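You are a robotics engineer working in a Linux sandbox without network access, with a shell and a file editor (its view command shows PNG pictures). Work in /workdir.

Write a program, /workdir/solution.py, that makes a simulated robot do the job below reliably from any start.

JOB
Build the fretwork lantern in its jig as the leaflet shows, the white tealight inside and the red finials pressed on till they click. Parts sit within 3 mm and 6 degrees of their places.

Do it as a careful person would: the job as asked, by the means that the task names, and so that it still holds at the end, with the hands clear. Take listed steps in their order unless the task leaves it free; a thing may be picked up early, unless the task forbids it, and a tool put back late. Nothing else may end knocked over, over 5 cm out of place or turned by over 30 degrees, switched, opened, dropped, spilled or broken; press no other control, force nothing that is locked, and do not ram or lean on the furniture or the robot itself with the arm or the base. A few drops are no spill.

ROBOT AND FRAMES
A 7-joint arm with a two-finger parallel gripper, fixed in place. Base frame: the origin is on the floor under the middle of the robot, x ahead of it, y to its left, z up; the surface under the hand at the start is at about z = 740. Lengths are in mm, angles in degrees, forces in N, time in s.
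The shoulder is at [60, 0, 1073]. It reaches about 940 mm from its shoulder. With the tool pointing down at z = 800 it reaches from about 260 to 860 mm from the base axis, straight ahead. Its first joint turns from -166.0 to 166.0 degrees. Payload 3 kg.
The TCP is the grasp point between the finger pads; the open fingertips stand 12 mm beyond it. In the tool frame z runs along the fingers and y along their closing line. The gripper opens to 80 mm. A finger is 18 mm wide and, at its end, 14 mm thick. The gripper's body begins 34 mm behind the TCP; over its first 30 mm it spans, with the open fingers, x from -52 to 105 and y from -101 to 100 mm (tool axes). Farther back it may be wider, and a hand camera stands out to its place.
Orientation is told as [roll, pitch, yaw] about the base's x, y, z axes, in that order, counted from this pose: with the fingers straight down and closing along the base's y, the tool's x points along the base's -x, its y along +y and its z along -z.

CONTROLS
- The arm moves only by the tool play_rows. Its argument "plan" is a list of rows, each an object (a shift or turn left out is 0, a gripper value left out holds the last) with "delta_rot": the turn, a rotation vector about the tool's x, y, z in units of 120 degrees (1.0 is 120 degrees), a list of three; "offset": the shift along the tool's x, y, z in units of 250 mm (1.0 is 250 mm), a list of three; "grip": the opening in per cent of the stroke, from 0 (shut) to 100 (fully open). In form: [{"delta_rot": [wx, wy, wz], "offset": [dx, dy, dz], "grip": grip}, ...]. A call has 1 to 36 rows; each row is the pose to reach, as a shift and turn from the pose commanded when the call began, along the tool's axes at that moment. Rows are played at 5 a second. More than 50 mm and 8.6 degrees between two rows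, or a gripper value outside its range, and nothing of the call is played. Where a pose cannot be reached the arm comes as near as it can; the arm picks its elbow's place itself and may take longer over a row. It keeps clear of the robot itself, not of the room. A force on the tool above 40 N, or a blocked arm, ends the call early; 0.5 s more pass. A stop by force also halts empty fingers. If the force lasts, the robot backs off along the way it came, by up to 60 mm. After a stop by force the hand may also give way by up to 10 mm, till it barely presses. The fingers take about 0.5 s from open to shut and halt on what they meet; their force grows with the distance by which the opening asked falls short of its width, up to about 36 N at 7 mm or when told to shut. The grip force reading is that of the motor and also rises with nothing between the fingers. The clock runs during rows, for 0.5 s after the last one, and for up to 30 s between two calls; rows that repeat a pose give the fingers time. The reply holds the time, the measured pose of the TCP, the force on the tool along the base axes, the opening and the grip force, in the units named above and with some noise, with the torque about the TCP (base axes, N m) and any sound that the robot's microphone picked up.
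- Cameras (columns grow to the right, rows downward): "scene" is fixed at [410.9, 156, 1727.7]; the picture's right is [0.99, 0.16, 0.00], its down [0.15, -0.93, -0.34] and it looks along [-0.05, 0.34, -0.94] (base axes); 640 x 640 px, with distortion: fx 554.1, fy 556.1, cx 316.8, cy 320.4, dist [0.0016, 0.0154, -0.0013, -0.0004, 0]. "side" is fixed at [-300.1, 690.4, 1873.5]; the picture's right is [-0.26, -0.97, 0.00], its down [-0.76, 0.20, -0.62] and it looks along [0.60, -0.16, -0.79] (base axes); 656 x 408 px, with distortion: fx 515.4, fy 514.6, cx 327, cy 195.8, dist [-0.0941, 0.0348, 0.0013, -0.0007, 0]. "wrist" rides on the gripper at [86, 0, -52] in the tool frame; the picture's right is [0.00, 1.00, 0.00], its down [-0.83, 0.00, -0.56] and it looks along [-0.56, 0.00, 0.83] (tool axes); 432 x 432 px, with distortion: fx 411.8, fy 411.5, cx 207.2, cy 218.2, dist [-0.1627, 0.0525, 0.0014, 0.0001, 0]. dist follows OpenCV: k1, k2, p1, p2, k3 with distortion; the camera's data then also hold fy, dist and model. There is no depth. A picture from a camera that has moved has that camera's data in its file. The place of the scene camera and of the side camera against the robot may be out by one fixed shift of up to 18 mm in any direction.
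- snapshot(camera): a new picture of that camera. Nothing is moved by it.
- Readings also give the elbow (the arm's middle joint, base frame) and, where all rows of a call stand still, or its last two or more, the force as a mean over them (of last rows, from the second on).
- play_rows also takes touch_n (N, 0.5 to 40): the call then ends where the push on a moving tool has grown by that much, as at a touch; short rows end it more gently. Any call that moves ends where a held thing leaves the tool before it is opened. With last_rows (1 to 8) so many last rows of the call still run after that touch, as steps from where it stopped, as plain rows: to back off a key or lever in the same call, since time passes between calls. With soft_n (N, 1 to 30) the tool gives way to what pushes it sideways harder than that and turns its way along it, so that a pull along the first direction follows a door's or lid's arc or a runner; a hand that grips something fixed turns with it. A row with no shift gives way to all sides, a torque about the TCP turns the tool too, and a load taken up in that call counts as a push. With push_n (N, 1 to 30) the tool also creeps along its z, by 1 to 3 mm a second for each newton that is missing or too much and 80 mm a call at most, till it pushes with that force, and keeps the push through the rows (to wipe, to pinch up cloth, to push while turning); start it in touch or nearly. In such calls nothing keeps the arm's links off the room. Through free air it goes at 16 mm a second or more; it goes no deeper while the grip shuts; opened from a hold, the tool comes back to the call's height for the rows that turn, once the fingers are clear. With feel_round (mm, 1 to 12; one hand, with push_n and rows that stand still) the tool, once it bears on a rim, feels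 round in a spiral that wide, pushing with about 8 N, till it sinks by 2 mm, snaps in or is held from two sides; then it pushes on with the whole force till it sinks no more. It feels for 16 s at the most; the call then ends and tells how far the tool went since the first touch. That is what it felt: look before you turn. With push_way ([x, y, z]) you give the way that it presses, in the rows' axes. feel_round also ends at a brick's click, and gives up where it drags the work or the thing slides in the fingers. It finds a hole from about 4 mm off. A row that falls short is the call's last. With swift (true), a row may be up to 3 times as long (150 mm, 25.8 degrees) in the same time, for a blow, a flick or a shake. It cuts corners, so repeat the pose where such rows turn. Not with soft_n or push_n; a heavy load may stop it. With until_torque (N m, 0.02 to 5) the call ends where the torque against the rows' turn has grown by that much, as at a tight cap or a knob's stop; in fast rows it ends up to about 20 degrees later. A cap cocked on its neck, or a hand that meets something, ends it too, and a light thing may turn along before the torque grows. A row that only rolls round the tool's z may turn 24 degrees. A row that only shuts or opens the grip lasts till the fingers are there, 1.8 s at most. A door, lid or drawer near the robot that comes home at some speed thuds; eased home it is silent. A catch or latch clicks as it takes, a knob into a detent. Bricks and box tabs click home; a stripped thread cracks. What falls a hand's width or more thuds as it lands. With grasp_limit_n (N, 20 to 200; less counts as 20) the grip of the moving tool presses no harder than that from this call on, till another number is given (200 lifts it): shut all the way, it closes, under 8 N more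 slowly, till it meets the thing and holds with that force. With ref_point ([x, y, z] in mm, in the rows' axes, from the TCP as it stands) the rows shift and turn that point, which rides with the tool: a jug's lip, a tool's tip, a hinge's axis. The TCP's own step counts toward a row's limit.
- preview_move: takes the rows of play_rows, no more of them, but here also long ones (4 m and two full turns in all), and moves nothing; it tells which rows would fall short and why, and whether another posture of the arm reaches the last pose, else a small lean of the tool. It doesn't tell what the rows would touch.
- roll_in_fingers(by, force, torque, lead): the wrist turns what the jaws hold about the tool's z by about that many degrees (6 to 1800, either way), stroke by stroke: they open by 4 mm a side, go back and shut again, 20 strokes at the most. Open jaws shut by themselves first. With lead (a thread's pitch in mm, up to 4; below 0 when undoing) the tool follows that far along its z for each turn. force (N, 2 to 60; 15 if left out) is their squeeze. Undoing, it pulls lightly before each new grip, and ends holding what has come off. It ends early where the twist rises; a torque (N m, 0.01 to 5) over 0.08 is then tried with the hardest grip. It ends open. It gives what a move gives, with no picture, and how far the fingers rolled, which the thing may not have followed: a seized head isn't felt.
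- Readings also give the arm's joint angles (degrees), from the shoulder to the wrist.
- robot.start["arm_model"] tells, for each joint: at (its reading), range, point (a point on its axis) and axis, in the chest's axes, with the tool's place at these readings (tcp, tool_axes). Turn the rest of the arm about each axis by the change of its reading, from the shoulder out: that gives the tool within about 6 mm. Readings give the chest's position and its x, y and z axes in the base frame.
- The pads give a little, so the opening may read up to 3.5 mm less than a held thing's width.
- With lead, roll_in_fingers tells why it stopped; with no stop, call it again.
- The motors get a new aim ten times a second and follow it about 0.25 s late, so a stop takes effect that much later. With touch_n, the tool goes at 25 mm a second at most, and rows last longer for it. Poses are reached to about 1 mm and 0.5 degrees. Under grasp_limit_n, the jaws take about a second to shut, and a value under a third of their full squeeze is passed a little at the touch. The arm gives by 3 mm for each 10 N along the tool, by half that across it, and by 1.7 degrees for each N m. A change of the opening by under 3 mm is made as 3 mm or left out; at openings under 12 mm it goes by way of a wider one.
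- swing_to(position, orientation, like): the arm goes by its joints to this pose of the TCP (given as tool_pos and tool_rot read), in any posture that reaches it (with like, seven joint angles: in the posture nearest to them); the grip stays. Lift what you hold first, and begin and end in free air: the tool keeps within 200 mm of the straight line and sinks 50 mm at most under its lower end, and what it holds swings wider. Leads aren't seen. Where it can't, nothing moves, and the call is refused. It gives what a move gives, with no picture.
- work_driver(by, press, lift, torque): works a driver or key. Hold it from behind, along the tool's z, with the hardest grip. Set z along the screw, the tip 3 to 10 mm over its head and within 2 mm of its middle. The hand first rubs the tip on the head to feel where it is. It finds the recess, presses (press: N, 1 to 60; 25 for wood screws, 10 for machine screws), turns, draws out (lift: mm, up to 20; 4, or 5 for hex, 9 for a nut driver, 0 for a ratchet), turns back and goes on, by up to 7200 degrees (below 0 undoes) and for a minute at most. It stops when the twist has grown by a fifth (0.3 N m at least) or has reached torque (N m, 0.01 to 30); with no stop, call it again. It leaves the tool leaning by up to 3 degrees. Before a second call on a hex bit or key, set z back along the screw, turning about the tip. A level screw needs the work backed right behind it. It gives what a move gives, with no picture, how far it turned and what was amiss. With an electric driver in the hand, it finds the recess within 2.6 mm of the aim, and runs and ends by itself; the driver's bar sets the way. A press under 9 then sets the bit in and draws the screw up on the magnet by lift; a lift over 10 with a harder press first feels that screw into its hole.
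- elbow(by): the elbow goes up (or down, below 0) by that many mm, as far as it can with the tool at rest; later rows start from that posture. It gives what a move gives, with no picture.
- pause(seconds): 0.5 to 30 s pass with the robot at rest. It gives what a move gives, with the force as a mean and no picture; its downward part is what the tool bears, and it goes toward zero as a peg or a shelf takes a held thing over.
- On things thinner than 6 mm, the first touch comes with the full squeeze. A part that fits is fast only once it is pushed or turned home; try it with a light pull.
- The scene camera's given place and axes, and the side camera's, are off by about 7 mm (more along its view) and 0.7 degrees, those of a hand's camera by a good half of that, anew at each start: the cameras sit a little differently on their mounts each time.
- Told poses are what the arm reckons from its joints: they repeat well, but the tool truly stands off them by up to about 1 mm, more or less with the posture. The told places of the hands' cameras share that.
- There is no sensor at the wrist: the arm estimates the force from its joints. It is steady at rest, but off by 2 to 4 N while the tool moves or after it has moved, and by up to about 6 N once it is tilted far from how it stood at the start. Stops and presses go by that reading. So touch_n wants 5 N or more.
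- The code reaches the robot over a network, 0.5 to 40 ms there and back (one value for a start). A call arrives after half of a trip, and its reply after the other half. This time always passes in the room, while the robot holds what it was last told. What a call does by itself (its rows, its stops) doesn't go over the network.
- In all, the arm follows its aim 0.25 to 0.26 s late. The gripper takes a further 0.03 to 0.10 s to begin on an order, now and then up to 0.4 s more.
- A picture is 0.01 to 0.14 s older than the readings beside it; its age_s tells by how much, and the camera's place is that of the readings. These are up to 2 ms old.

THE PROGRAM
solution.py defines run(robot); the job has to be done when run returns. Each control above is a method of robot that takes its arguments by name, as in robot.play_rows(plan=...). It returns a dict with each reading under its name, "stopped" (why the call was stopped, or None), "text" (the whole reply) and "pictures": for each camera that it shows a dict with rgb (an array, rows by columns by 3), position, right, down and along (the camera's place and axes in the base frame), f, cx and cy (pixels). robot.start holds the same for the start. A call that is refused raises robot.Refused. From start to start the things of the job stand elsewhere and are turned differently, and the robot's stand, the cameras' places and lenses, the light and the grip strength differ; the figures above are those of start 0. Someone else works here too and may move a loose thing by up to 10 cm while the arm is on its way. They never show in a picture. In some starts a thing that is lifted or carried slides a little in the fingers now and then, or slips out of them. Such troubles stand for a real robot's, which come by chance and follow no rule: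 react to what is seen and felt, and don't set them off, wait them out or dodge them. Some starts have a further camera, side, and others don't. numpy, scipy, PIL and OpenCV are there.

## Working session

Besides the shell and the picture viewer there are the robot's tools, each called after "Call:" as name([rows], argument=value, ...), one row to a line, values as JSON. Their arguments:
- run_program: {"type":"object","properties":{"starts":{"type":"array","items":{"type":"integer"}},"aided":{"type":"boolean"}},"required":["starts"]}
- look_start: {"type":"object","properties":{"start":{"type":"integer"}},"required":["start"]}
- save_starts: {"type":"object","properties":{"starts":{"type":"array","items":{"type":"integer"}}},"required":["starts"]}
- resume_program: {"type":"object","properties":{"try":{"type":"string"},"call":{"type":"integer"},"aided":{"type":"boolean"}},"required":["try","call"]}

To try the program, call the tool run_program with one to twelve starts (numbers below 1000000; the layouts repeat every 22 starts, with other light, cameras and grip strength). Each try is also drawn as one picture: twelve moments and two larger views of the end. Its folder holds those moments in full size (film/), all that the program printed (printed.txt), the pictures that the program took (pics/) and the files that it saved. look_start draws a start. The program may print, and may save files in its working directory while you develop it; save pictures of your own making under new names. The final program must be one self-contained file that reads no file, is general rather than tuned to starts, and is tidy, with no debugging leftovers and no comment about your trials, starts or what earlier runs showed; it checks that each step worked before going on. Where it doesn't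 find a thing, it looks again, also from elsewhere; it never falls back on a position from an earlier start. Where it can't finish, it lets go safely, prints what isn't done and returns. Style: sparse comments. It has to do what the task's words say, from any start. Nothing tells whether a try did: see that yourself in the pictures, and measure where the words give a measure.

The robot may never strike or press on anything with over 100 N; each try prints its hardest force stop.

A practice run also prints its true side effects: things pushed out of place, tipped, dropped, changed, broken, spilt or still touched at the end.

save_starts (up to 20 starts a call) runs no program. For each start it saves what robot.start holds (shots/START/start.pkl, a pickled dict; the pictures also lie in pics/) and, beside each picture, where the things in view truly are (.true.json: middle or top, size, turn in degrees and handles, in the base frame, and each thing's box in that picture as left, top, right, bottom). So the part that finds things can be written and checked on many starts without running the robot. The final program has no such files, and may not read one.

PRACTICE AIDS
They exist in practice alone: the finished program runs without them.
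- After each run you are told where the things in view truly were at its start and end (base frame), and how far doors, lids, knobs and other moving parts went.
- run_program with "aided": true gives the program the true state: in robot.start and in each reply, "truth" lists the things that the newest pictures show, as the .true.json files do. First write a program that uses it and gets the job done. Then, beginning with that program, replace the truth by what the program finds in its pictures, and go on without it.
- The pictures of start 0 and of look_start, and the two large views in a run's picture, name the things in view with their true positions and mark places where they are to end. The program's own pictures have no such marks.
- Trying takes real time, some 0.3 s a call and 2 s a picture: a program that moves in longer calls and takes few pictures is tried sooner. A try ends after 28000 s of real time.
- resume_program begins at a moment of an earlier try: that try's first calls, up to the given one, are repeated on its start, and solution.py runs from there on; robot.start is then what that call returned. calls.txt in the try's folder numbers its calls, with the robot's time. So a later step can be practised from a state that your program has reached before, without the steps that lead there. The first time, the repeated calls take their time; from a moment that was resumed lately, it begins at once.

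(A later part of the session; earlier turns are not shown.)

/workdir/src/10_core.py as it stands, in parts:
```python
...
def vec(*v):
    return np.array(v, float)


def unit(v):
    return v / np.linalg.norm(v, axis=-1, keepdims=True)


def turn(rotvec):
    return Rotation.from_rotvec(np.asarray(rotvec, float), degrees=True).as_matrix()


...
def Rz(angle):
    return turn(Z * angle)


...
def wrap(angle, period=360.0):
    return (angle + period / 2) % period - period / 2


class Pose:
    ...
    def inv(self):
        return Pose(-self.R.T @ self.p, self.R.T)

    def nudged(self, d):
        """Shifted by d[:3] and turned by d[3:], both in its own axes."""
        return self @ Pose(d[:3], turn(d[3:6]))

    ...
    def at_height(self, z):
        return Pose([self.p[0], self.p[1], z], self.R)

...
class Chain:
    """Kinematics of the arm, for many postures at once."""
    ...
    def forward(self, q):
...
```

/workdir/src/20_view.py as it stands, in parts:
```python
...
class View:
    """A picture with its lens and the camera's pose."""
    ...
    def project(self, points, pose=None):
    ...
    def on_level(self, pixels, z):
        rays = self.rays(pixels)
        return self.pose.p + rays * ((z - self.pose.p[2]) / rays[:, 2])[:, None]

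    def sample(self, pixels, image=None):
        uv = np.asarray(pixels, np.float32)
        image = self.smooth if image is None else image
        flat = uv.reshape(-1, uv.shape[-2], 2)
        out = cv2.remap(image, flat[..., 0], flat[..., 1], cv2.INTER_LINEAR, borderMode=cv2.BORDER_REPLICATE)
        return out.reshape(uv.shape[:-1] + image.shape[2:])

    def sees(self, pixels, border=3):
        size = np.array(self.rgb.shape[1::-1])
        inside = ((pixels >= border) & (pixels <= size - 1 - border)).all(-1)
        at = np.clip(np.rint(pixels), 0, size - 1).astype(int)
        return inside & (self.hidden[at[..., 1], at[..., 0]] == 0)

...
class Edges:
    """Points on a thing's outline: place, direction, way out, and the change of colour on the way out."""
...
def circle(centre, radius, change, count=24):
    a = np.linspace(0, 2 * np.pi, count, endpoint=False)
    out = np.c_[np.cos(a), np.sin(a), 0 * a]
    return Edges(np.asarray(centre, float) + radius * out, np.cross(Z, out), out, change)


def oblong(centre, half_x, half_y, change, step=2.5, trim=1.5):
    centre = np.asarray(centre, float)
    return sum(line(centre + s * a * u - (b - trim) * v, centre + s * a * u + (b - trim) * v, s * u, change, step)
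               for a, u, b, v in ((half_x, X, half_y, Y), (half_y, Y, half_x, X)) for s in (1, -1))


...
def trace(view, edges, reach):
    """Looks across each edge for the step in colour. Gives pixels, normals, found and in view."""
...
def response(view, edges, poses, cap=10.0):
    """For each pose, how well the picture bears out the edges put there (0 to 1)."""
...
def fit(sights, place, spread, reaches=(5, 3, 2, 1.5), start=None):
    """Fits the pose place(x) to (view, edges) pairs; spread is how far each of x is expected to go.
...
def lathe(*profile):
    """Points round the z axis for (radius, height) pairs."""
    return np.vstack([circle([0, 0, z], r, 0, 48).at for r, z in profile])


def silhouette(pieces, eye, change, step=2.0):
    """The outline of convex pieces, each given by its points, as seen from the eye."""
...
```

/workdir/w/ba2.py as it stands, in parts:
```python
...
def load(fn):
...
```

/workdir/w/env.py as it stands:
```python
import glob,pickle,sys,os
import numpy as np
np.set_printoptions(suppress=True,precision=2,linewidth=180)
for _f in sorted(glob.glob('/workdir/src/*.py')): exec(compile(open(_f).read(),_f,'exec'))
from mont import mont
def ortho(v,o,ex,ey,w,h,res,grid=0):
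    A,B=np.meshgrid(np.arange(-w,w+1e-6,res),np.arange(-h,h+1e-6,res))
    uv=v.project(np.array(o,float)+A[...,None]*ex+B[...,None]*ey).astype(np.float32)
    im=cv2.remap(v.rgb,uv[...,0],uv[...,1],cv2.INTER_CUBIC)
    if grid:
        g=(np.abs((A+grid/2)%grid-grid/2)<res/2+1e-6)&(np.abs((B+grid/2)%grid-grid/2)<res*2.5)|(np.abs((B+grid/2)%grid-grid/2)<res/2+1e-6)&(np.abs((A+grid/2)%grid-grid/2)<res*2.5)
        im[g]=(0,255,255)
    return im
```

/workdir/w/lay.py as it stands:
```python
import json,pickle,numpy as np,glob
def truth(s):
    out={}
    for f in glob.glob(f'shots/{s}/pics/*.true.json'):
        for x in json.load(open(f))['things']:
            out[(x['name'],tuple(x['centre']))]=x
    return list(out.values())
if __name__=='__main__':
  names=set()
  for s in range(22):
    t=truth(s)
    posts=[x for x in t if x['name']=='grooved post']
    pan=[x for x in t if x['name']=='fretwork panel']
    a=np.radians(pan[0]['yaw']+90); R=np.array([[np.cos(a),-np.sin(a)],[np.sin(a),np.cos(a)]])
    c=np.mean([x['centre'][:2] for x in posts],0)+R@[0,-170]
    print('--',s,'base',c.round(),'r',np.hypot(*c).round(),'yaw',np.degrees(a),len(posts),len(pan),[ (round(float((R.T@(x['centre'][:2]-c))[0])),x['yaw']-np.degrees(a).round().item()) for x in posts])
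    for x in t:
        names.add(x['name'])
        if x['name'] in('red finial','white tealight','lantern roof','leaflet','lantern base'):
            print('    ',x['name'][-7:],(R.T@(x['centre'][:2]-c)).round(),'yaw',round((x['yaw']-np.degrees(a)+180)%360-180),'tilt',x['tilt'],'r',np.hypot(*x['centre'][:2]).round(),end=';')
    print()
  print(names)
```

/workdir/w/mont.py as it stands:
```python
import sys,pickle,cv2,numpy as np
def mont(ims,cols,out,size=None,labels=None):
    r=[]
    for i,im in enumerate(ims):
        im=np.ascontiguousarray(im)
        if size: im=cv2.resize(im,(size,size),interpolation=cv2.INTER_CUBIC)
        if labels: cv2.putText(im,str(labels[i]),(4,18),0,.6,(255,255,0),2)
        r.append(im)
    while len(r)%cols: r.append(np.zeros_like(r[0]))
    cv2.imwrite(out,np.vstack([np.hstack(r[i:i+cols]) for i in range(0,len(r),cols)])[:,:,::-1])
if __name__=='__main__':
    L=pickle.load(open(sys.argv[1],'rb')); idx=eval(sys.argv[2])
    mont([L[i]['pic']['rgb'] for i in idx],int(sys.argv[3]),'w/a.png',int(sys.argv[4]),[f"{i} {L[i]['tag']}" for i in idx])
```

View /workdir/w/a.png

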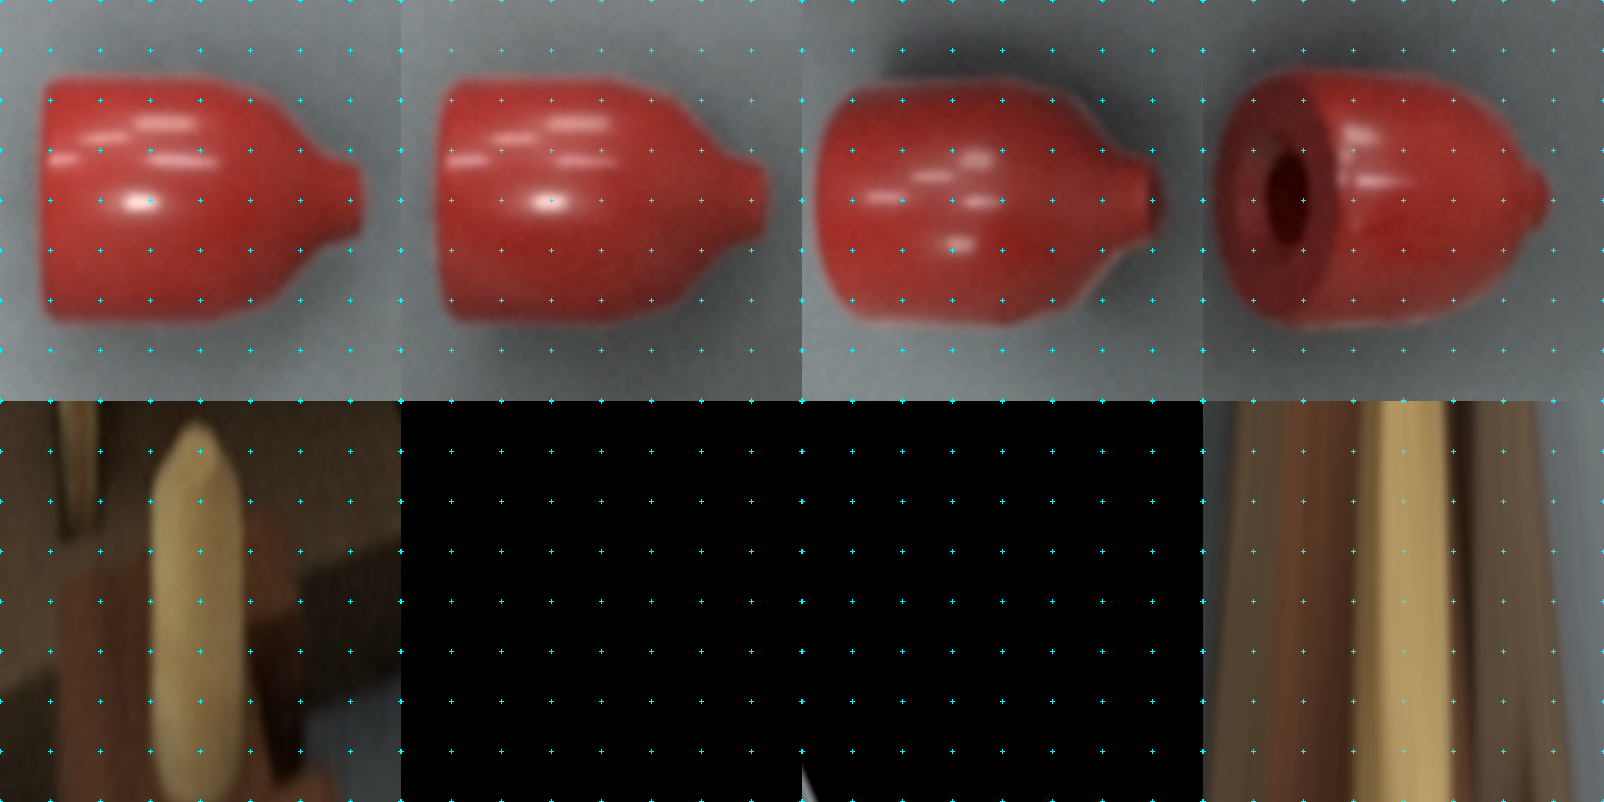

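```bash
cd /workdir && cat > src/40_kit.py <<'E'


# ---------------------------------------------------------------- the kit
# The site's frame lies on the table under the jig's middle, with y toward the racks.

TABLE, BASE_TOP, RECESS, POST_HEIGHT, PEG_TOP, ROOF_THICK, SPAN = 740.0, 22.0, 17.0, 100.0, 122.0, 10.0, 48.0
RACK_PLACES, POST_ROW, PANEL_ROW = (-84, -28, 28, 84), 170.0, 290.0
CORNERS = ((-1, -1), (1, -1), (1, 1), (-1, 1))
ANY, LIGHTER, DARKER = (0, 0, 0), (1, 1, 1), (-1, -1, -1)
OFF_WOOD, ONTO_WOOD, OFF_RED, OFF_PINE = (-1, 0, 0.8), (0.7, 0, -1), (-1, 1.3, 0), (-1, -1, 0.3)


class Box:
    def __init__(self, low, high, pose=Pose()):
        low, high = np.asarray(low, float), np.asarray(high, float)
        self.pose, self.half = pose @ Pose((low + high) / 2), (high - low) / 2

    def placed(self, pose):
        return Box(-self.half, self.half, pose @ self.pose)

    def corners(self, grow=0.0):
        return self.pose(corners(-self.half - grow, self.half + grow))


class Shape:
    """Convex pieces, the change of colour off their outline, and marks on faces that look up."""

    def __init__(self, name, pieces, change, marks=None):
        self.name, self.pieces, self.change, self.marks = name, pieces, change, marks
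        self.boxes = [Box(piece.min(0), piece.max(0)) for piece in pieces]
        self.middle = self.boxes[0].pose.p

    def edges(self, view, pose, change=None):
        eye = pose.inv()(view.pose.p)
        step = max(1.0, np.linalg.norm(eye - self.middle) / 150)
        edges = silhouette(self.pieces, eye, self.change if change is None else change, step)
        return edges + self.marks if self.marks and eye[2] > self.marks.at[:, 2].max() else edges


def square(half, bottom, top):
    return corners([-half, -half, bottom], [half, half, top])


TEALIGHT = Shape("tealight", [lathe((19.1, 0), (19.1, 17))], (0, 0, 0), circle([0, 0, 17], 19.1, DARKER, 48))
POST = Shape("post", [square(10, 0, POST_HEIGHT), np.vstack([square(6, -15, 0), square(4.3, -17, -15)]),
                      lathe((3.6, POST_HEIGHT), (3.6, PEG_TOP - 5), (1.7, PEG_TOP))], ANY)
PANEL = Shape("panel", [np.vstack([corners([-42.5, -2, 3], [42.5, 2, 99.5]), corners([-39.5, -2, 0], [39.5, 2, 3])])], OFF_PINE)
ROOF = Shape("roof", [np.vstack([square(65, 0, ROOF_THICK - 1.5), square(63.5, 0, ROOF_THICK)]), lathe((22, ROOF_THICK), (22, 30))],
             OFF_WOOD, sum(circle([i * SPAN, j * SPAN, 9.6], 4, (1, 0, 0), 16) for i, j in CORNERS))
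FINIAL = Shape("finial", [lathe((9.7, 0), (9.8, 13), (8.3, 17.6), (3.4, 22)), lathe((3.4, 22), (2.6, 25))], OFF_RED)
BASE = Shape("base", [square(64.5, 12, BASE_TOP - 1.2)], ANY,
             sum(oblong([i * SPAN, j * SPAN, BASE_TOP - 1], 6.3, 6.3, (1, 0, 0)) for i, j in CORNERS))

JIG = [Box([-45, -84, 0], [45, 84, 12]), Box([-84, -45, 0], [84, 45, 12]), Box([-65, -65, 0], [65, 65, BASE_TOP])]
RACKS = [Box([-120, POST_ROW - 22, 0], [120, POST_ROW + 22, 22]), Box([-110, PANEL_ROW - 55, 0], [110, PANEL_ROW + 55, 24])]
SCREWS = sum(circle([i * a, j * b, 12.05], 3.56, ONTO_WOOD, 16) for i, j in CORNERS for a, b in ((74.78, 32.88), (32.88, 74.78)))
CARD_HALF, CARD_LENGTH, CARD_LEAN = 210.0, 297.0, 27.0


def warmth(rgb):
    return np.log((rgb[..., 0] + 4) / (rgb[..., 2] + 4))


def colours(view):
    """Masks of what is wooden, red and white, told against the grey of the table."""
    rgb, clear = view.smooth, view.hidden == 0
    grey = clear & (np.abs(warmth(rgb)) < 0.4) & (rgb.sum(2) > 0.7 * np.percentile(rgb.sum(2)[clear], 70))
    rgb = rgb * (128 / np.median(rgb[grey], axis=0))
    red = rgb @ vec(1, -2, 1) > 0.32 * rgb.sum(2) + 15
    return {"wood": (warmth(rgb) > 0.42) & ~red & clear, "red": red & clear, "white": (rgb.min(2) > 165) & clear}


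def find_site(view, near, reach, yaws):
    """Matches the plan of jig and racks to the wooden parts of the picture. Gives the pose and the match (to 1)."""
    step, size = 4.0, 95
    span = step * np.arange(-size - reach // step, size + reach // step + 1)
    uv = view.project(np.stack(np.broadcast_arrays(near[0] + span, near[1] + span[:, None], TABLE + 20), -1))
    seen = view.sees(uv).astype(np.float32)
    wood = (2 * view.sample(uv, colours(view)["wood"].astype(np.float32)) - 1) * seen
    best = (-1, None)
    for yaw in yaws:
        plan = np.zeros((2 * size + 1,) * 2, np.uint8)
        for box in JIG + RACKS:
            cv2.fillConvexPoly(plan, cv2.convexHull(np.rint((box.corners(-2) @ Rz(yaw).T)[:, :2] / step + size).astype(np.int32)), 1)
        plan = 2 * plan.astype(np.float32) - cv2.dilate(plan, cv2.getStructuringElement(cv2.MORPH_ELLIPSE, (15, 15)))
        score = cv2.matchTemplate(wood, plan, cv2.TM_CCORR)
        _, top, _, (i, j) = cv2.minMaxLoc(score)
        if top > best[0]:
            in_view = (np.abs(plan) * seen[j:j + len(plan), i:i + len(plan)]).sum()
            best = top, Pose([near[0] + span[i + size], near[1] + span[j + size], TABLE], Rz(yaw)), top / in_view
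    return best[1:]
E
cat > w/t.py <<'E'
from env import *
from lay import truth
import time
def site_of(s):
    t=truth(s); posts=[x for x in t if x['name']=='grooved post']; pan=[x for x in t if x['name']=='fretwork panel']
    a=pan[0]['yaw']+90; c=np.mean([x['centre'] for x in posts],0)+Rz(a)@[0,-170,0]; return Pose([c[0],c[1],740],Rz(a))
if __name__=='__main__':
  ims=[]
  for s in range(22):
    st=pickle.load(open(f'shots/{s}/start.pkl','rb')); v=View(st['pictures']['scene']); T=site_of(s)
    t0=time.time(); near=v.on_level([v.centre],740)[0]; P,sc=find_site(v,near,300,np.arange(0,360,4))
    lf=[x for x in truth(s) if x['name']=='leaflet']
    print(s,T.inv()(near).round(),(P.p-T.p).round(),round(wrap(P.yaw-T.yaw)),round(float(sc),2),round(time.time()-t0,1),[(T.inv()(x['centre']).round(),round(wrap(x['yaw']-T.yaw))) for x in lf],'cam',v.pose.p.round(), 'hand',np.round(st['tool_pos']))
    c=colours(v); im=v.rgb//2; im[c['wood']]=(160,120,0); im[c['red']]=(255,0,0); im[c['white']]=(255,255,255); ims.append(im)
  mont(ims[:12],4,'w/a.png',480)
E
python3 w/t.py 2>&1 | grep -v Warn; cp w/t.py w/sites.py
```

```text
0 [-103.   71.    0.] [1. 9. 0.] -1 0.73 0.4 [] cam [ 411.  156. 1728.] hand [ -14.  495. 1006.]
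1 [-49.  19.   0.] [11. 11.  0.] 0 0.9 0.4 [] cam [ 453.   74. 1801.] hand [ 366. -135. 1023.]
2 [-36. 122.   0.] [-4.  2.  0.] 0 0.82 0.4 [] cam [ 377. -222. 1727.] hand [ 413.  254. 1003.]
3 [-41.  61.   0.] [-9. 13.  0.] 0 0.86 0.4 [] cam [ 601.  -16. 1795.] hand [ 513.   74. 1072.]
4 [-103.   -0.    0.] [  3. -13.   0.] -1 0.84 0.4 [(array([243.,  78., 133.]), -89)] cam [ 628.  321. 1758.] hand [ 388.  403. 1040.]
5 [-78.  -4.   0.] [-2.  8.  0.] 0 0.88 0.4 [] cam [ 435.    8. 1775.] hand [ 405.  386. 1022.]
6 [-21.  -0.   0.] [19. -8.  0.] 0 0.91 0.4 [] cam [ 488.   28. 1802.] hand [ 330. -276. 1068.]
7 [-10. -19.  -0.] [-14.  17.   0.] 0 0.87 0.4 [] cam [ 351.  -45. 1730.] hand [390. 131. 990.]
8 [ 2. 32.  0.] [2. 4. 0.] 0 0.87 0.4 [] cam [ 443.   40. 1774.] hand [ 472. -113. 1034.]
9 [-35.  -8.   0.] [-3. 12.  0.] 0 0.76 0.5 [] cam [ 435.  -88. 1757.] hand [ 502.  -51. 1009.]
10 [-27. 137.  -0.] [ 9. 13.  0.] 0 0.77 0.4 [] cam [ 315. -216. 1688.] hand [ 473.  208. 1062.]
11 [-52.  89.   0.] [16. 17.  0.] 0 0.9 0.4 [] cam [ 382.  233. 1821.] hand [260. 352. 988.]
12 [-13. -21.   0.] [ 3. 23.  0.] 0 0.84 0.4 [] cam [ 597. -190. 1759.] hand [ 387.  208. 1044.]
13 [-56.  81.   0.] [ 8. 13.  0.] 0 0.87 0.4 [] cam [ 344.  164. 1720.] hand [ 384.  255. 1042.]
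14 [-45.  19.  -0.] [-9.  7.  0.] -4 0.78 0.4 [] cam [ 271.   35. 1733.] hand [ 381.  135. 1015.]
15 [-49. 130.   0.] [-13.  -2.   0.] 0 0.82 0.4 [] cam [ 447. -115. 1724.] hand [ 505.  225. 1001.]
16 [-13.  15.   0.] [-5. 11.  0.] 0 0.85 0.4 [] cam [ 247.  -84. 2080.] hand [285. 354. 995.]
17 [-35.  -1.   0.] [ 1. -5.  0.] 0 0.88 0.4 [] cam [ 142.  176. 2048.] hand [ 406. -167. 1028.]
18 [-60.  26.   0.] [ -8. -10.   0.] 0 0.9 0.4 [] cam [ 392.  -23. 1804.] hand [ 370.  314. 1030.]
19 [-35.  71.   0.] [13.  6.  0.] -1 0.84 0.4 [] cam [ 141.  444. 1701.] hand [ 469.  126. 1054.]
20 [-44.  -1.   0.] [-2.  5.  0.] -1 0.86 0.4 [] cam [ 343.  307. 1770.] hand [ 481.  214. 1089.]
21 [-31. -12.   0.] [-6. -2.  0.] -3 0.46 0.4 [(array([253.,  78., 133.]), -93)] cam [  72. -105. 2037.] hand [ 320. -458. 1005.]
```

View /workdir/w/a.png

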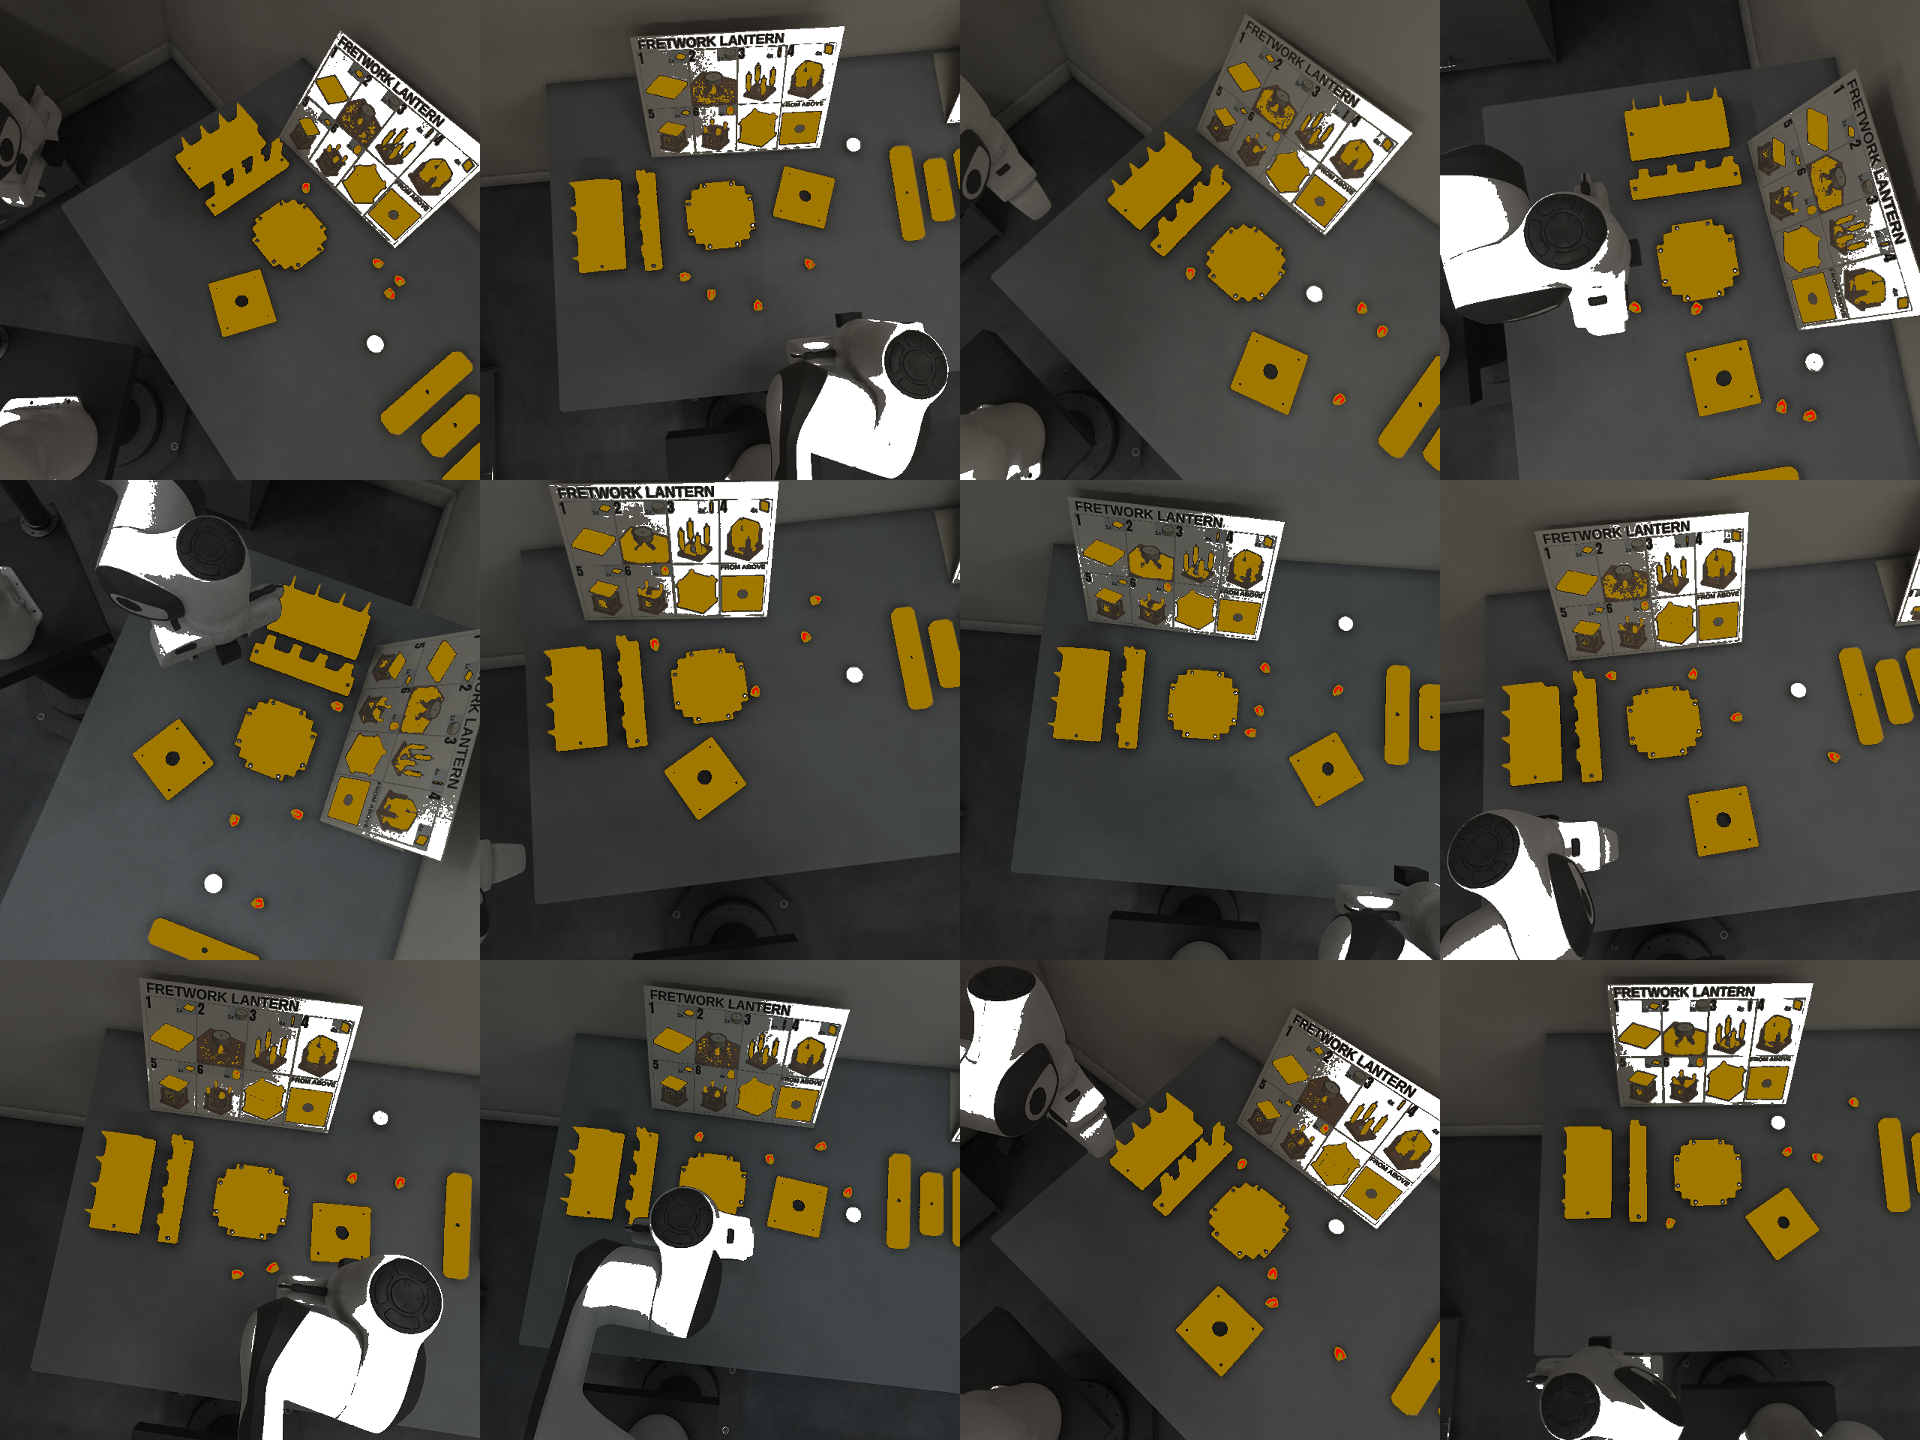

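```bash
cd /workdir && sed -i 's/0.32 \* rgb.sum(2) + 15/0.19 * rgb.sum(2) + 10/' src/40_kit.py && cat > w/t.py <<'E'
from env import *
from lay import truth
from sites import site_of
import time
def stocked():
    pieces=[b.corners() for b in JIG+RACKS]
    for x in RACK_PLACES:
        pieces+= [Pose([x,POST_ROW,22])(POST.pieces[0]), Pose([x,PANEL_ROW,4],Rz(90))(PANEL.pieces[0])]
    return Shape('site',pieces,OFF_WOOD)
SITE=stocked()
def card(h=210,l=297,lean=27,z=0):
    e=oblong([l/2,0,0],l/2,h,DARKER,10,10); return e.placed(Pose([0,0,z],turn(Y*(lean-90))))
ims=[];VV=[]
for s in range(22):
    st=pickle.load(open(f'shots/{s}/start.pkl','rb')); v=View(st['pictures']['scene']); T=site_of(s)
    t0=time.time(); near=v.on_level([v.centre],740)[0]; P,sc=find_site(v,near,300,np.arange(0,360,4))
    sp=[15,15,15,.7,.7,3]
    x,sh=fit([(v,SITE.edges(v,P))],P.nudged,sp,(8,5,3,2,1.5)); P=P.nudged(x); v.pose=T@P.inv()@v.pose
    errs=[]
    for th in truth(s):
        if th['name']=='white tealight':
            c=Pose(th['centre']).at_height(740); x2,sh2=fit([(v,TEALIGHT.edges(v,c))],lambda x:c+vec(*x,0),[20,20],(6,4,2)); errs.append((T.inv()(c.p)[:2].round(),x2.round(1)))
    E=card(); poses=[T@Pose([a,b,0],Rz(c)) for a in np.arange(120,220,4) for b in np.arange(-160,161,5) for c in np.arange(-6,6.1,1.5)]
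    r=response(v,E,poses); C=poses[r.argmax()]
    x3,sh3=fit([(v,E)],lambda x:C.nudged([x[0],x[1],0,0,0,x[2]]),[10,10,3]); C=C.nudged([x3[0],x3[1],0,0,0,x3[2]])
    print(s,x.round(1),round(sh,2),errs,'card',T.inv()(C.p)[:2].round(),round(wrap(C.yaw-T.yaw),1),r.max().round(2),round(sh3,2),round(time.time()-t0,1))
    im=v.rgb.copy()
    for e in (E.placed(C),SITE.edges(v,T).placed(T)):
        for u in v.project(e.at): cv2.circle(im,tuple(np.rint(u).astype(int).tolist()),1,(0,255,255),-1)
    ims.append(im); VV.append((v,C))
mont(ims[:6],3,'w/a.png')
for v,C in VV[:12]:
    x=vec(0,0,0,210,297,27)
    m=lambda x:card(210,297,x[5]) 
    E0=oblong([.5,0,0],.5,1,DARKER,.04,.04)
    def m(x): return Edges(E0.at*vec(x[4],x[3],1),E0.along,E0.out,E0.change).placed(C.nudged([x[0],x[1],0,0,0,x[2]])@Pose([0,0,0],turn(Y*(x[5]-90))))
    for reach in(8,5,3,2):
        f,n,ok,_=trace(v,m(x),reach); x=least_squares(lambda x:((v.project(m(x).at)-f)*n).sum(1)[ok],x,loss='cauchy',f_scale=.5).x
    print(x.round(1))
E
python3 w/t.py 2>&1 | grep -v Warn
```

```text
0 [-0.1 -0.6 11.3  0.4 -0.4  1.5] 0.81 [(array([ -13., -319.]), array([ 4. , -3.1]))] card [172.  25.] 4.4 0.73 0.65 2.7
1 [-0.  -3.  12.7  0.6 -0.2  0.4] 0.74 [(array([ 143., -346.]), array([-0.5, -1.9]))] card [155. -55.] -2.3 0.74 0.67 2.6
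2 [ 0.6 -1.3  9.6  0.1  0.2  0.5] 0.7 [(array([  46., -160.]), array([-0.8, -1.8]))] card [182. 114.] -1.0 0.77 0.62 2.3
3 [ 3.1 -2.3 11.5  0.8  0.4  0.8] 0.75 [(array([ 202., -243.]), array([ 0.8, -0.8]))] card [168.  32.] 4.8 0.7 0.68 2.2
4 [-1.9  1.   1.1 -0.6  0.5  0.8] 0.75 [(array([ -20., -333.]), array([ 1.9, -1.2]))] card [148.  76.] 0.7 0.67 0.67 1.6
5 [ 4.7 -0.9  4.8  0.2  0.1  0.7] 0.68 [(array([ -16., -324.]), array([-1.1, -1.9]))] card [169.  57.] -5.7 0.69 0.65 1.8
6 [-1.8 -1.8  9.7  0.1 -0.3 -0.2] 0.71 [(array([ 223., -330.]), array([-0.1, -1.8]))] card [178.  87.] -2.6 0.73 0.67 2.2
7 [ 3.  -3.1  7.2  0.4  0.1  0.3] 0.65 [(array([  37., -318.]), array([-2.6, -1.2]))] card [179.  -0.] -0.1 0.77 0.66 2.2
8 [-2.1 -2.2 17.3  0.4 -0.2  0.4] 0.71 [(array([ 236., -271.]), array([-0.7, -1.3]))] card [187.  54.] 0.2 0.74 0.66 2.2
9 [-5.5 -2.3 12.8  0.3 -0.3 -0.1] 0.6 [(array([ -37., -350.]), array([ 2. , -1.8]))] card [187. -32.] -1.3 0.72 0.66 1.9
10 [ 1.1 -0.8  9.2  0.7  0.   0.8] 0.74 [(array([ 117., -157.]), array([-1.3, -2.2]))] card [184. -22.] -1.0 0.74 0.67 1.9
11 [-1.  -1.9 12.1  0.5  0.   0.3] 0.83 [(array([ 121., -180.]), array([ 0.1, -1. ]))] card [177.   4.] -0.4 0.74 0.75 1.8
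12 [ 0.3 -3.3  8.1  1.  -0.   0.4] 0.8 [(array([ -29., -333.]), array([-0.5, -2.8]))] card [164.  50.] 4.5 0.74 0.7 1.7
13 [-0.8 -4.6 18.9 -0.1  0.4  0.9] 0.8 [(array([  87., -194.]), array([-1.5, -1. ]))] card [178.  50.] -4.6 0.64 0.84 1.6
14 [-6.  -6.7 29.9  0.4  0.5  3. ] 0.64 [(array([ -11., -191.]), array([ 0.1, -0.6]))] card [169. 134.] -1.6 0.73 0.72 2.0
15 [-1.4 -0.2  3.6  0.   0.7  0.3] 0.66 [(array([  17., -169.]), array([ 0.2, -2. ]))] card [179.  -1.] 0.1 0.64 0.7 1.8
16 [ 5.2  2.1 -7.   0.8  0.2 -0.4] 0.65 [(array([-129.,  -82.]), array([-0.6, -0.6]))] card [192.  -5.] -0.4 0.74 0.7 1.7
17 [-0.8 -3.  12.  -0.   0.5 -0.3] 0.76 [(array([ -34., -343.]), array([-0.4, -1.6]))] card [196.   1.] 0.1 0.83 0.5 1.6
18 [ 3.3 -0.5  5.4 -0.4  0.2  0.2] 0.76 [(array([ 133., -117.]), array([-0.7, -1.2]))] card [188. -17.] -0.3 0.64 0.75 1.8
19 [-3.  -1.1 24.4 -0.1  0.1  1.3] 0.81 [(array([ 109., -202.]), array([ 0.2, -1.5]))] card [184.  34.] 0.0 0.63 0.72 2.3
20 [-1.3 -1.5 14.2  0.3 -0.1  1.5] 0.69 [(array([ 145., -294.]), array([ 1. , -1.4]))] card [163.  38.] 7.0 0.72 0.66 2.7
21 [ 5.5 -2.1 13.7 -0.1 -0.1  2.8] 0.45 [(array([ -89., -114.]), array([-2. ,  0.3]))] card [160.  81.] -3.0 0.65 0.62 2.8
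[  0.    2.4   0.1 212.6 295.5  29.9]
[ -0.   -1.    0.  212.2 277.5  30. ]
[ -0.    1.7   0.  211.8 293.6  29.9]
[  0.    0.8  -0.1 211.8 277.5  30. ]
[  0.    2.    0.  212.  278.6  30. ]
[  0.    0.9   0.  212.1 293.   29.9]
[  0.    0.8   0.  211.7 277.7  29.8]
[ -0.1  -0.    0.1 211.8 292.6  30.3]
[ -0.    0.2  -0.  211.7 292.4  30.3]
[ -0.    0.2   0.1 211.8 292.8  30.3]
[ -0.1   1.9   0.  212.5 294.5  29.6]
[  0.   -0.6   0.1 212.3 293.6  28.9]
```

View /workdir/w/a.png

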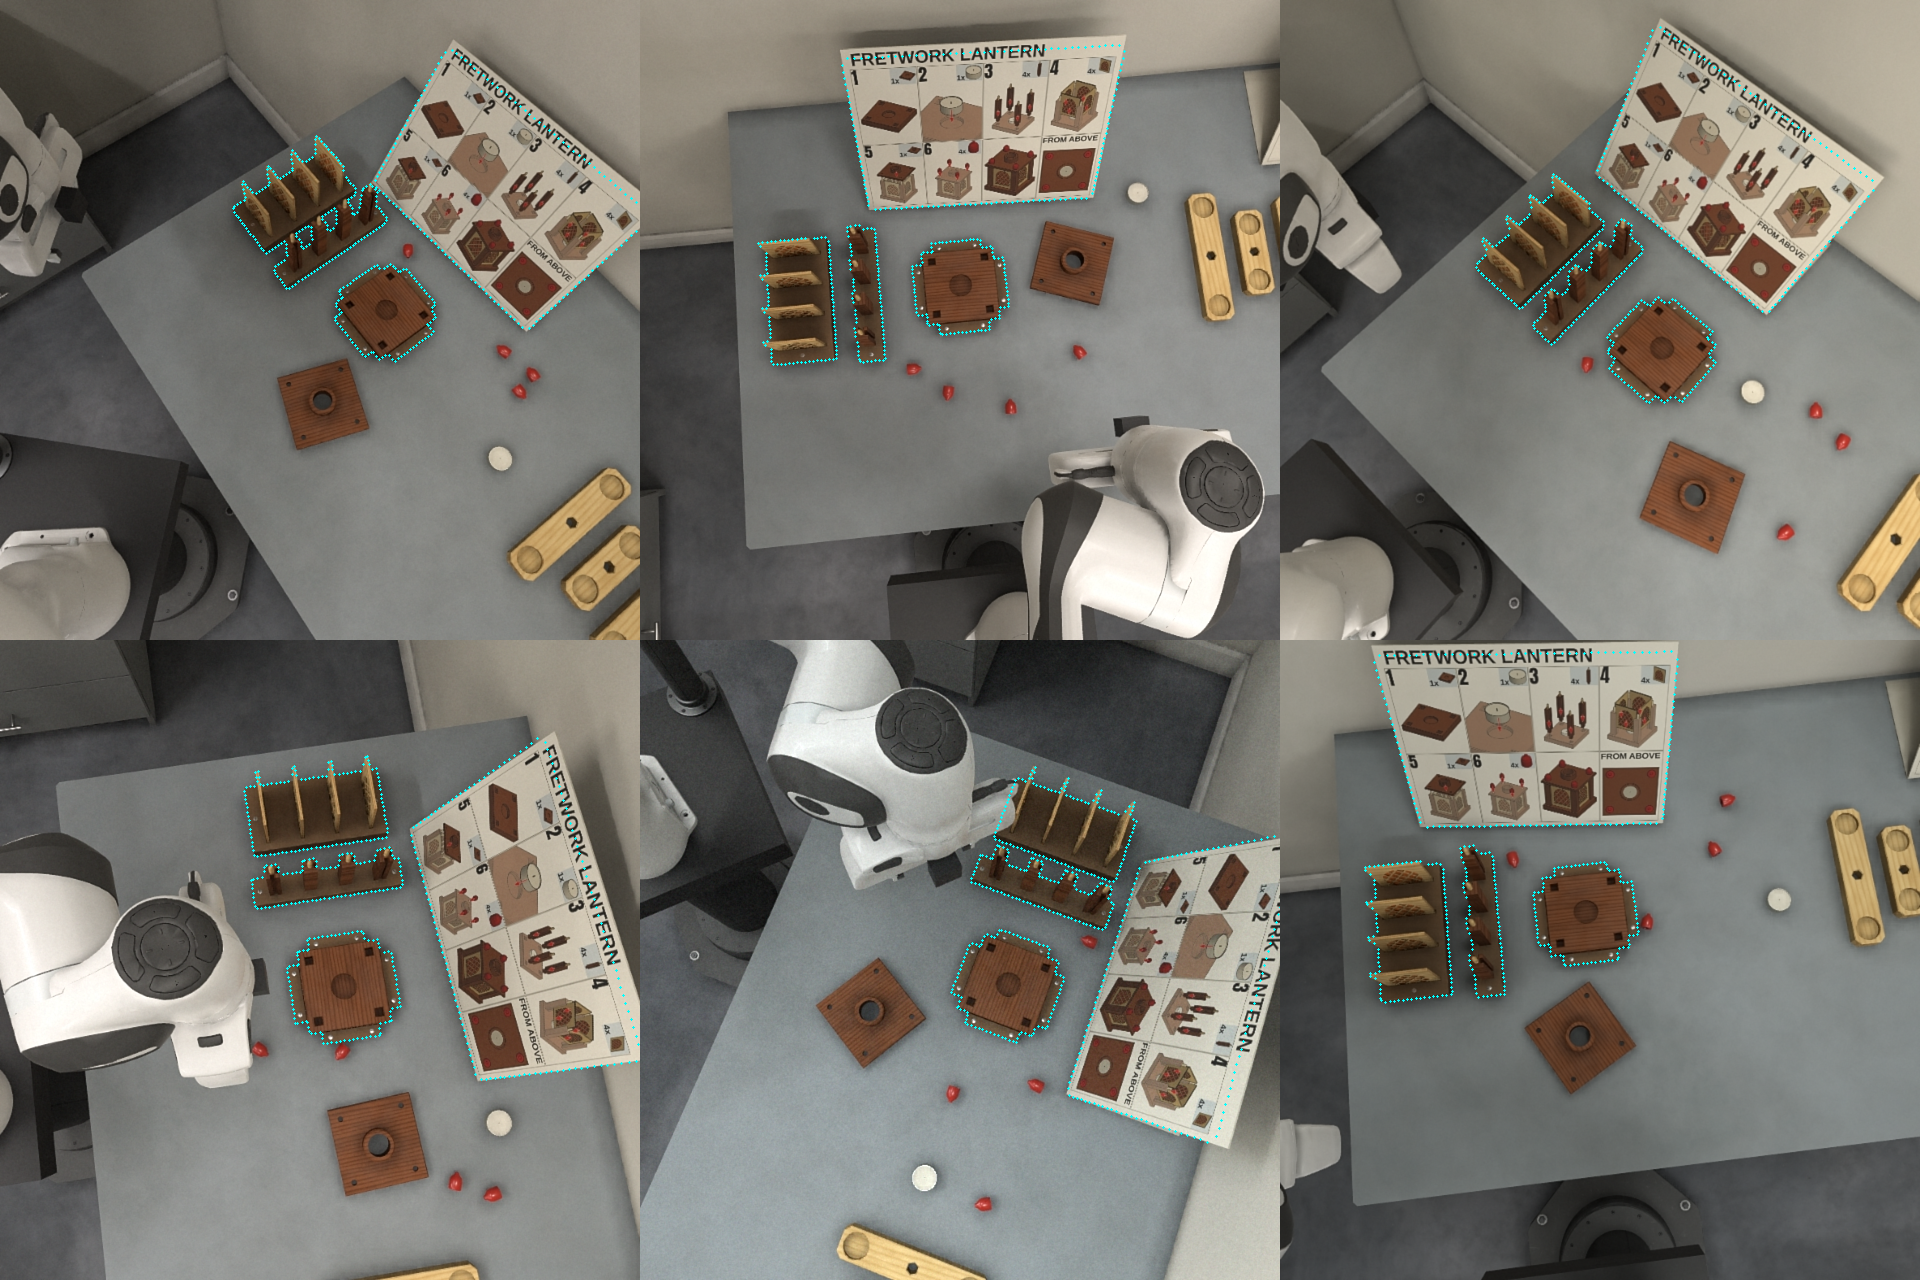

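```bash
cd /workdir && df -h . | tail -1 && cat > w/t.py <<'E'
from env import *
st=pickle.load(open('shots/9/start.pkl','rb')); ch=Chain(st)
print(st.keys()); print(ch.low,ch.high)
p,R,a,pt=ch.forward(vec(0,0,0,90,0,90,0)); print(p,R); print(a[0]);print(pt[0])
p,R,a,pt=ch.forward(st['joint angles']); print(p-st['tool_pos'])
print(st['text'][:1500])
import json; print(json.load(open(glob.glob('shots/9/pics/*scene.true.json')[0]))['things'][:3])
E
python3 w/t.py; tail -5 runs/007_start7/calls.txt | cut -c1-300; ls runs/007_start7 runs/007_start7/pics | head -20
```

```text
/dev/vda        252G  1.7G   80G   3% /
dict_keys(['stopped', 'text', 'clock', 'tool_pos', 'tool_rot', 'contact_force', 'wrist_torque', 'width', 'grasp_force', 'joint angles', 'elbow', 'chest position', 'chest axes', 'pictures', 'arm_model'])
[-164.  -99. -164.    6. -164.  -33. -209.] [164.  99. 164. 174. 164. 179. 119.]
[[ 614.56   -0.15 1264.47]] [[[-1.  0. -0.]
  [ 0.  1.  0.]
  [ 0.  0. -1.]]]
[[ 0.  0.  1.]
 [-0.  1.  0.]
 [ 0.  0.  1.]
 [ 0.  1. -0.]
 [ 1. -0. -0.]
 [ 0.  1.  0.]
 [-0.  0. -1.]]
[[  60.1    -0.1  1073.  ]
 [  60.1    -0.1  1073.  ]
 [  60.06   -0.06 1389.03]
 [ 142.59   -0.11 1389.05]
 [ 526.65   -0.1  1471.56]
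 [ 526.65   -0.1  1471.56]
 [ 614.55   -0.14 1364.47]]
[[-0.03 -0.61 -0.66]]
clock: 0.0
tool_pos: [502.1, -51.0, 1008.9]
tool_rot: [0.0, 0.0, 0.0]
contact_force: [0.0, 0.0, 0.0]
wrist_torque: [0.0, 0.0, 0.0]
width: 79.9
grasp_force: 0.1
joint angles: [-0.9, -12.9, -5.7, 142.9, -1.6, 50.0, -5.3]
elbow: [69.1, -8.1, 1399.1]
chest position: [0.1, -0.1, 1073.0]
chest axes: [[1.0, 0.0, 0.0], [0.0, 1.0, 0.0], [0.0, 0.0, 1.0]]
[{'name': 'white tealight', 'centre': [628.0, -410.0, 748.0], 'size': [38.0, 38.0, 17.0], 'yaw': 151.0, 'tilt': 0, 'foot_top_z': [740.0, 757.0], 'box': [485, 329, 509, 351]}, {'name': 'lantern roof', 'centre': [636.0, -275.0, 755.0], 'size': [130.0, 130.0, 30.0], 'yaw': -7.0, 'tilt': 0, 'foot_top_z': [740.0, 770.0], 'box': [382, 287, 465, 371]}, {'name': 'grooved post', 'centre': [581.0, 110.0, 815.0], 'size': [20.0, 20.0, 139.0], 'yaw': -90.0, 'tilt': 0, 'foot_top_z': [745.0, 884.0], 'box': [193, 319, 218, 341]}]
205 211.7 s snapshot
206 213.1 s play_rows
207 215.9 s swing_to
208 217.5 s play_rows
209 217.5 s snapshot
runs/007_start7:
calls.txt
film
film.png
log.pkl
pics
printed.txt
solution.py

runs/007_start7/pics:
000_scene.json
000_scene.png
000_side.json
000_side.png
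000_wrist.json
000_wrist.png
107_wrist.json
107_wrist.png
112_wrist.json
112_wrist.png
```

```bash
cd /workdir && cat > src/50_room.py <<'E'


# ---------------------------------------------------------------- keeping clear

BODY = [Box([-32, -103, -105], [32, 103, -60]), Box([-26, -102, -60], [26, 102, -34]), Box([-54, -45, -95], [-26, 45, -41]),
        Box([26, -18, -95], [110, 18, -40]), Box([-52, -98, -155], [52, 112, -105]), Box([-52, -52, -295], [52, 52, -155])]
FAR_ENOUGH = 40.0


def fingers(width):
    return [Box([-half, width / 2, back], [half, width / 2 + thick, front], Pose(R=Rz(side)))
            for side in (0, 180) for half, thick, back, front in ((9, 14, -2, 12), (10, 21, -14, -2), (11, 26.5, -34, -14))]


def stacked(boxes):
    return np.array([b.pose.p for b in boxes]), np.array([b.pose.R for b in boxes]), np.array([b.half for b in boxes])


def carried(boxes, p, R):
    """The boxes at each of the poses: middles, axes and half sizes, by pose and box."""
    middle, axes, half = stacked(boxes)
    return p[:, None] + middle @ R.transpose(0, 2, 1), R[:, None] @ axes, np.tile(half, (len(p), 1, 1))


def links(chain, q):
    """Boxes round wrist and forearm, by posture and box."""
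    _, _, axes, points = chain.forward(q)
    R = np.stack([axes[:, 4], axes[:, 5], np.cross(axes[:, 4], axes[:, 5])], -1)
    return carried([Box([-70, -65, -70], [70, 135, 70]), Box([-400, -65, -65], [-70, 135, 65])], points[:, 5], R)


def clearance(moving, fixed):
    """By pose, the least gap between the moving boxes and the fixed ones; negative where they overlap."""
    (p, R, half), (fixed_p, fixed_R, fixed_half) = moving, stacked(fixed)
    extent, fixed_extent = (np.abs(R) * half[..., None, :]).sum(-1), (np.abs(fixed_R) * fixed_half[:, None]).sum(-1)
    rough = (np.abs(p[:, :, None] - fixed_p) - extent[:, :, None] - fixed_extent).max(-1)
    n, k, m = np.nonzero(rough < FAR_ENOUGH)
    a, b = R[n, k].transpose(0, 2, 1), fixed_R[m].transpose(0, 2, 1)
    ways = np.concatenate([a, b, unit(np.cross(a[:, :, None], b[:, None]).reshape(-1, 9, 3) + 1e-7)], 1)
    gaps = (np.abs(ways @ (p[n, k] - fixed_p[m])[..., None]) - np.abs(ways @ R[n, k]) @ half[n, k, :, None]
            - np.abs(ways @ fixed_R[m]) @ fixed_half[m, :, None])
    least = np.full(len(p), FAR_ENOUGH)
    np.minimum.at(least, n, gaps.max((1, 2), initial=-1e3))
    return least


def as_arrays(poses):
    return np.array([a.p for a in poses]), np.array([a.R for a in poses])
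E
cat > w/t.py <<'E'
from env import *
ims=[]
for s,cam in ((9,'scene'),(21,'scene'),(3,'scene'),(4,'scene'),(14,'scene'),(20,'scene')):
    st=pickle.load(open(f'shots/{s}/start.pkl','rb')); ch=Chain(st); v=View(st['pictures'][cam])
    q=np.array(st['joint angles']); p,R,_,_=ch.forward(q); im=v.rgb.copy()
    for mv,col in ((carried(BODY+fingers(80),p,R),(0,255,255)),(links(ch,q),(255,0,255))):
        for a,b,h in zip(*[x[0] for x in mv]):
            hull=cv2.convexHull(np.rint(v.project(Pose(a,b)(corners(-h,h)))).astype(np.int32)); cv2.polylines(im,[hull],True,col,1)
    ims.append(im)
mont(ims,3,'w/a.png',560)
E
python3 w/t.py
```

```text
(no output)
```

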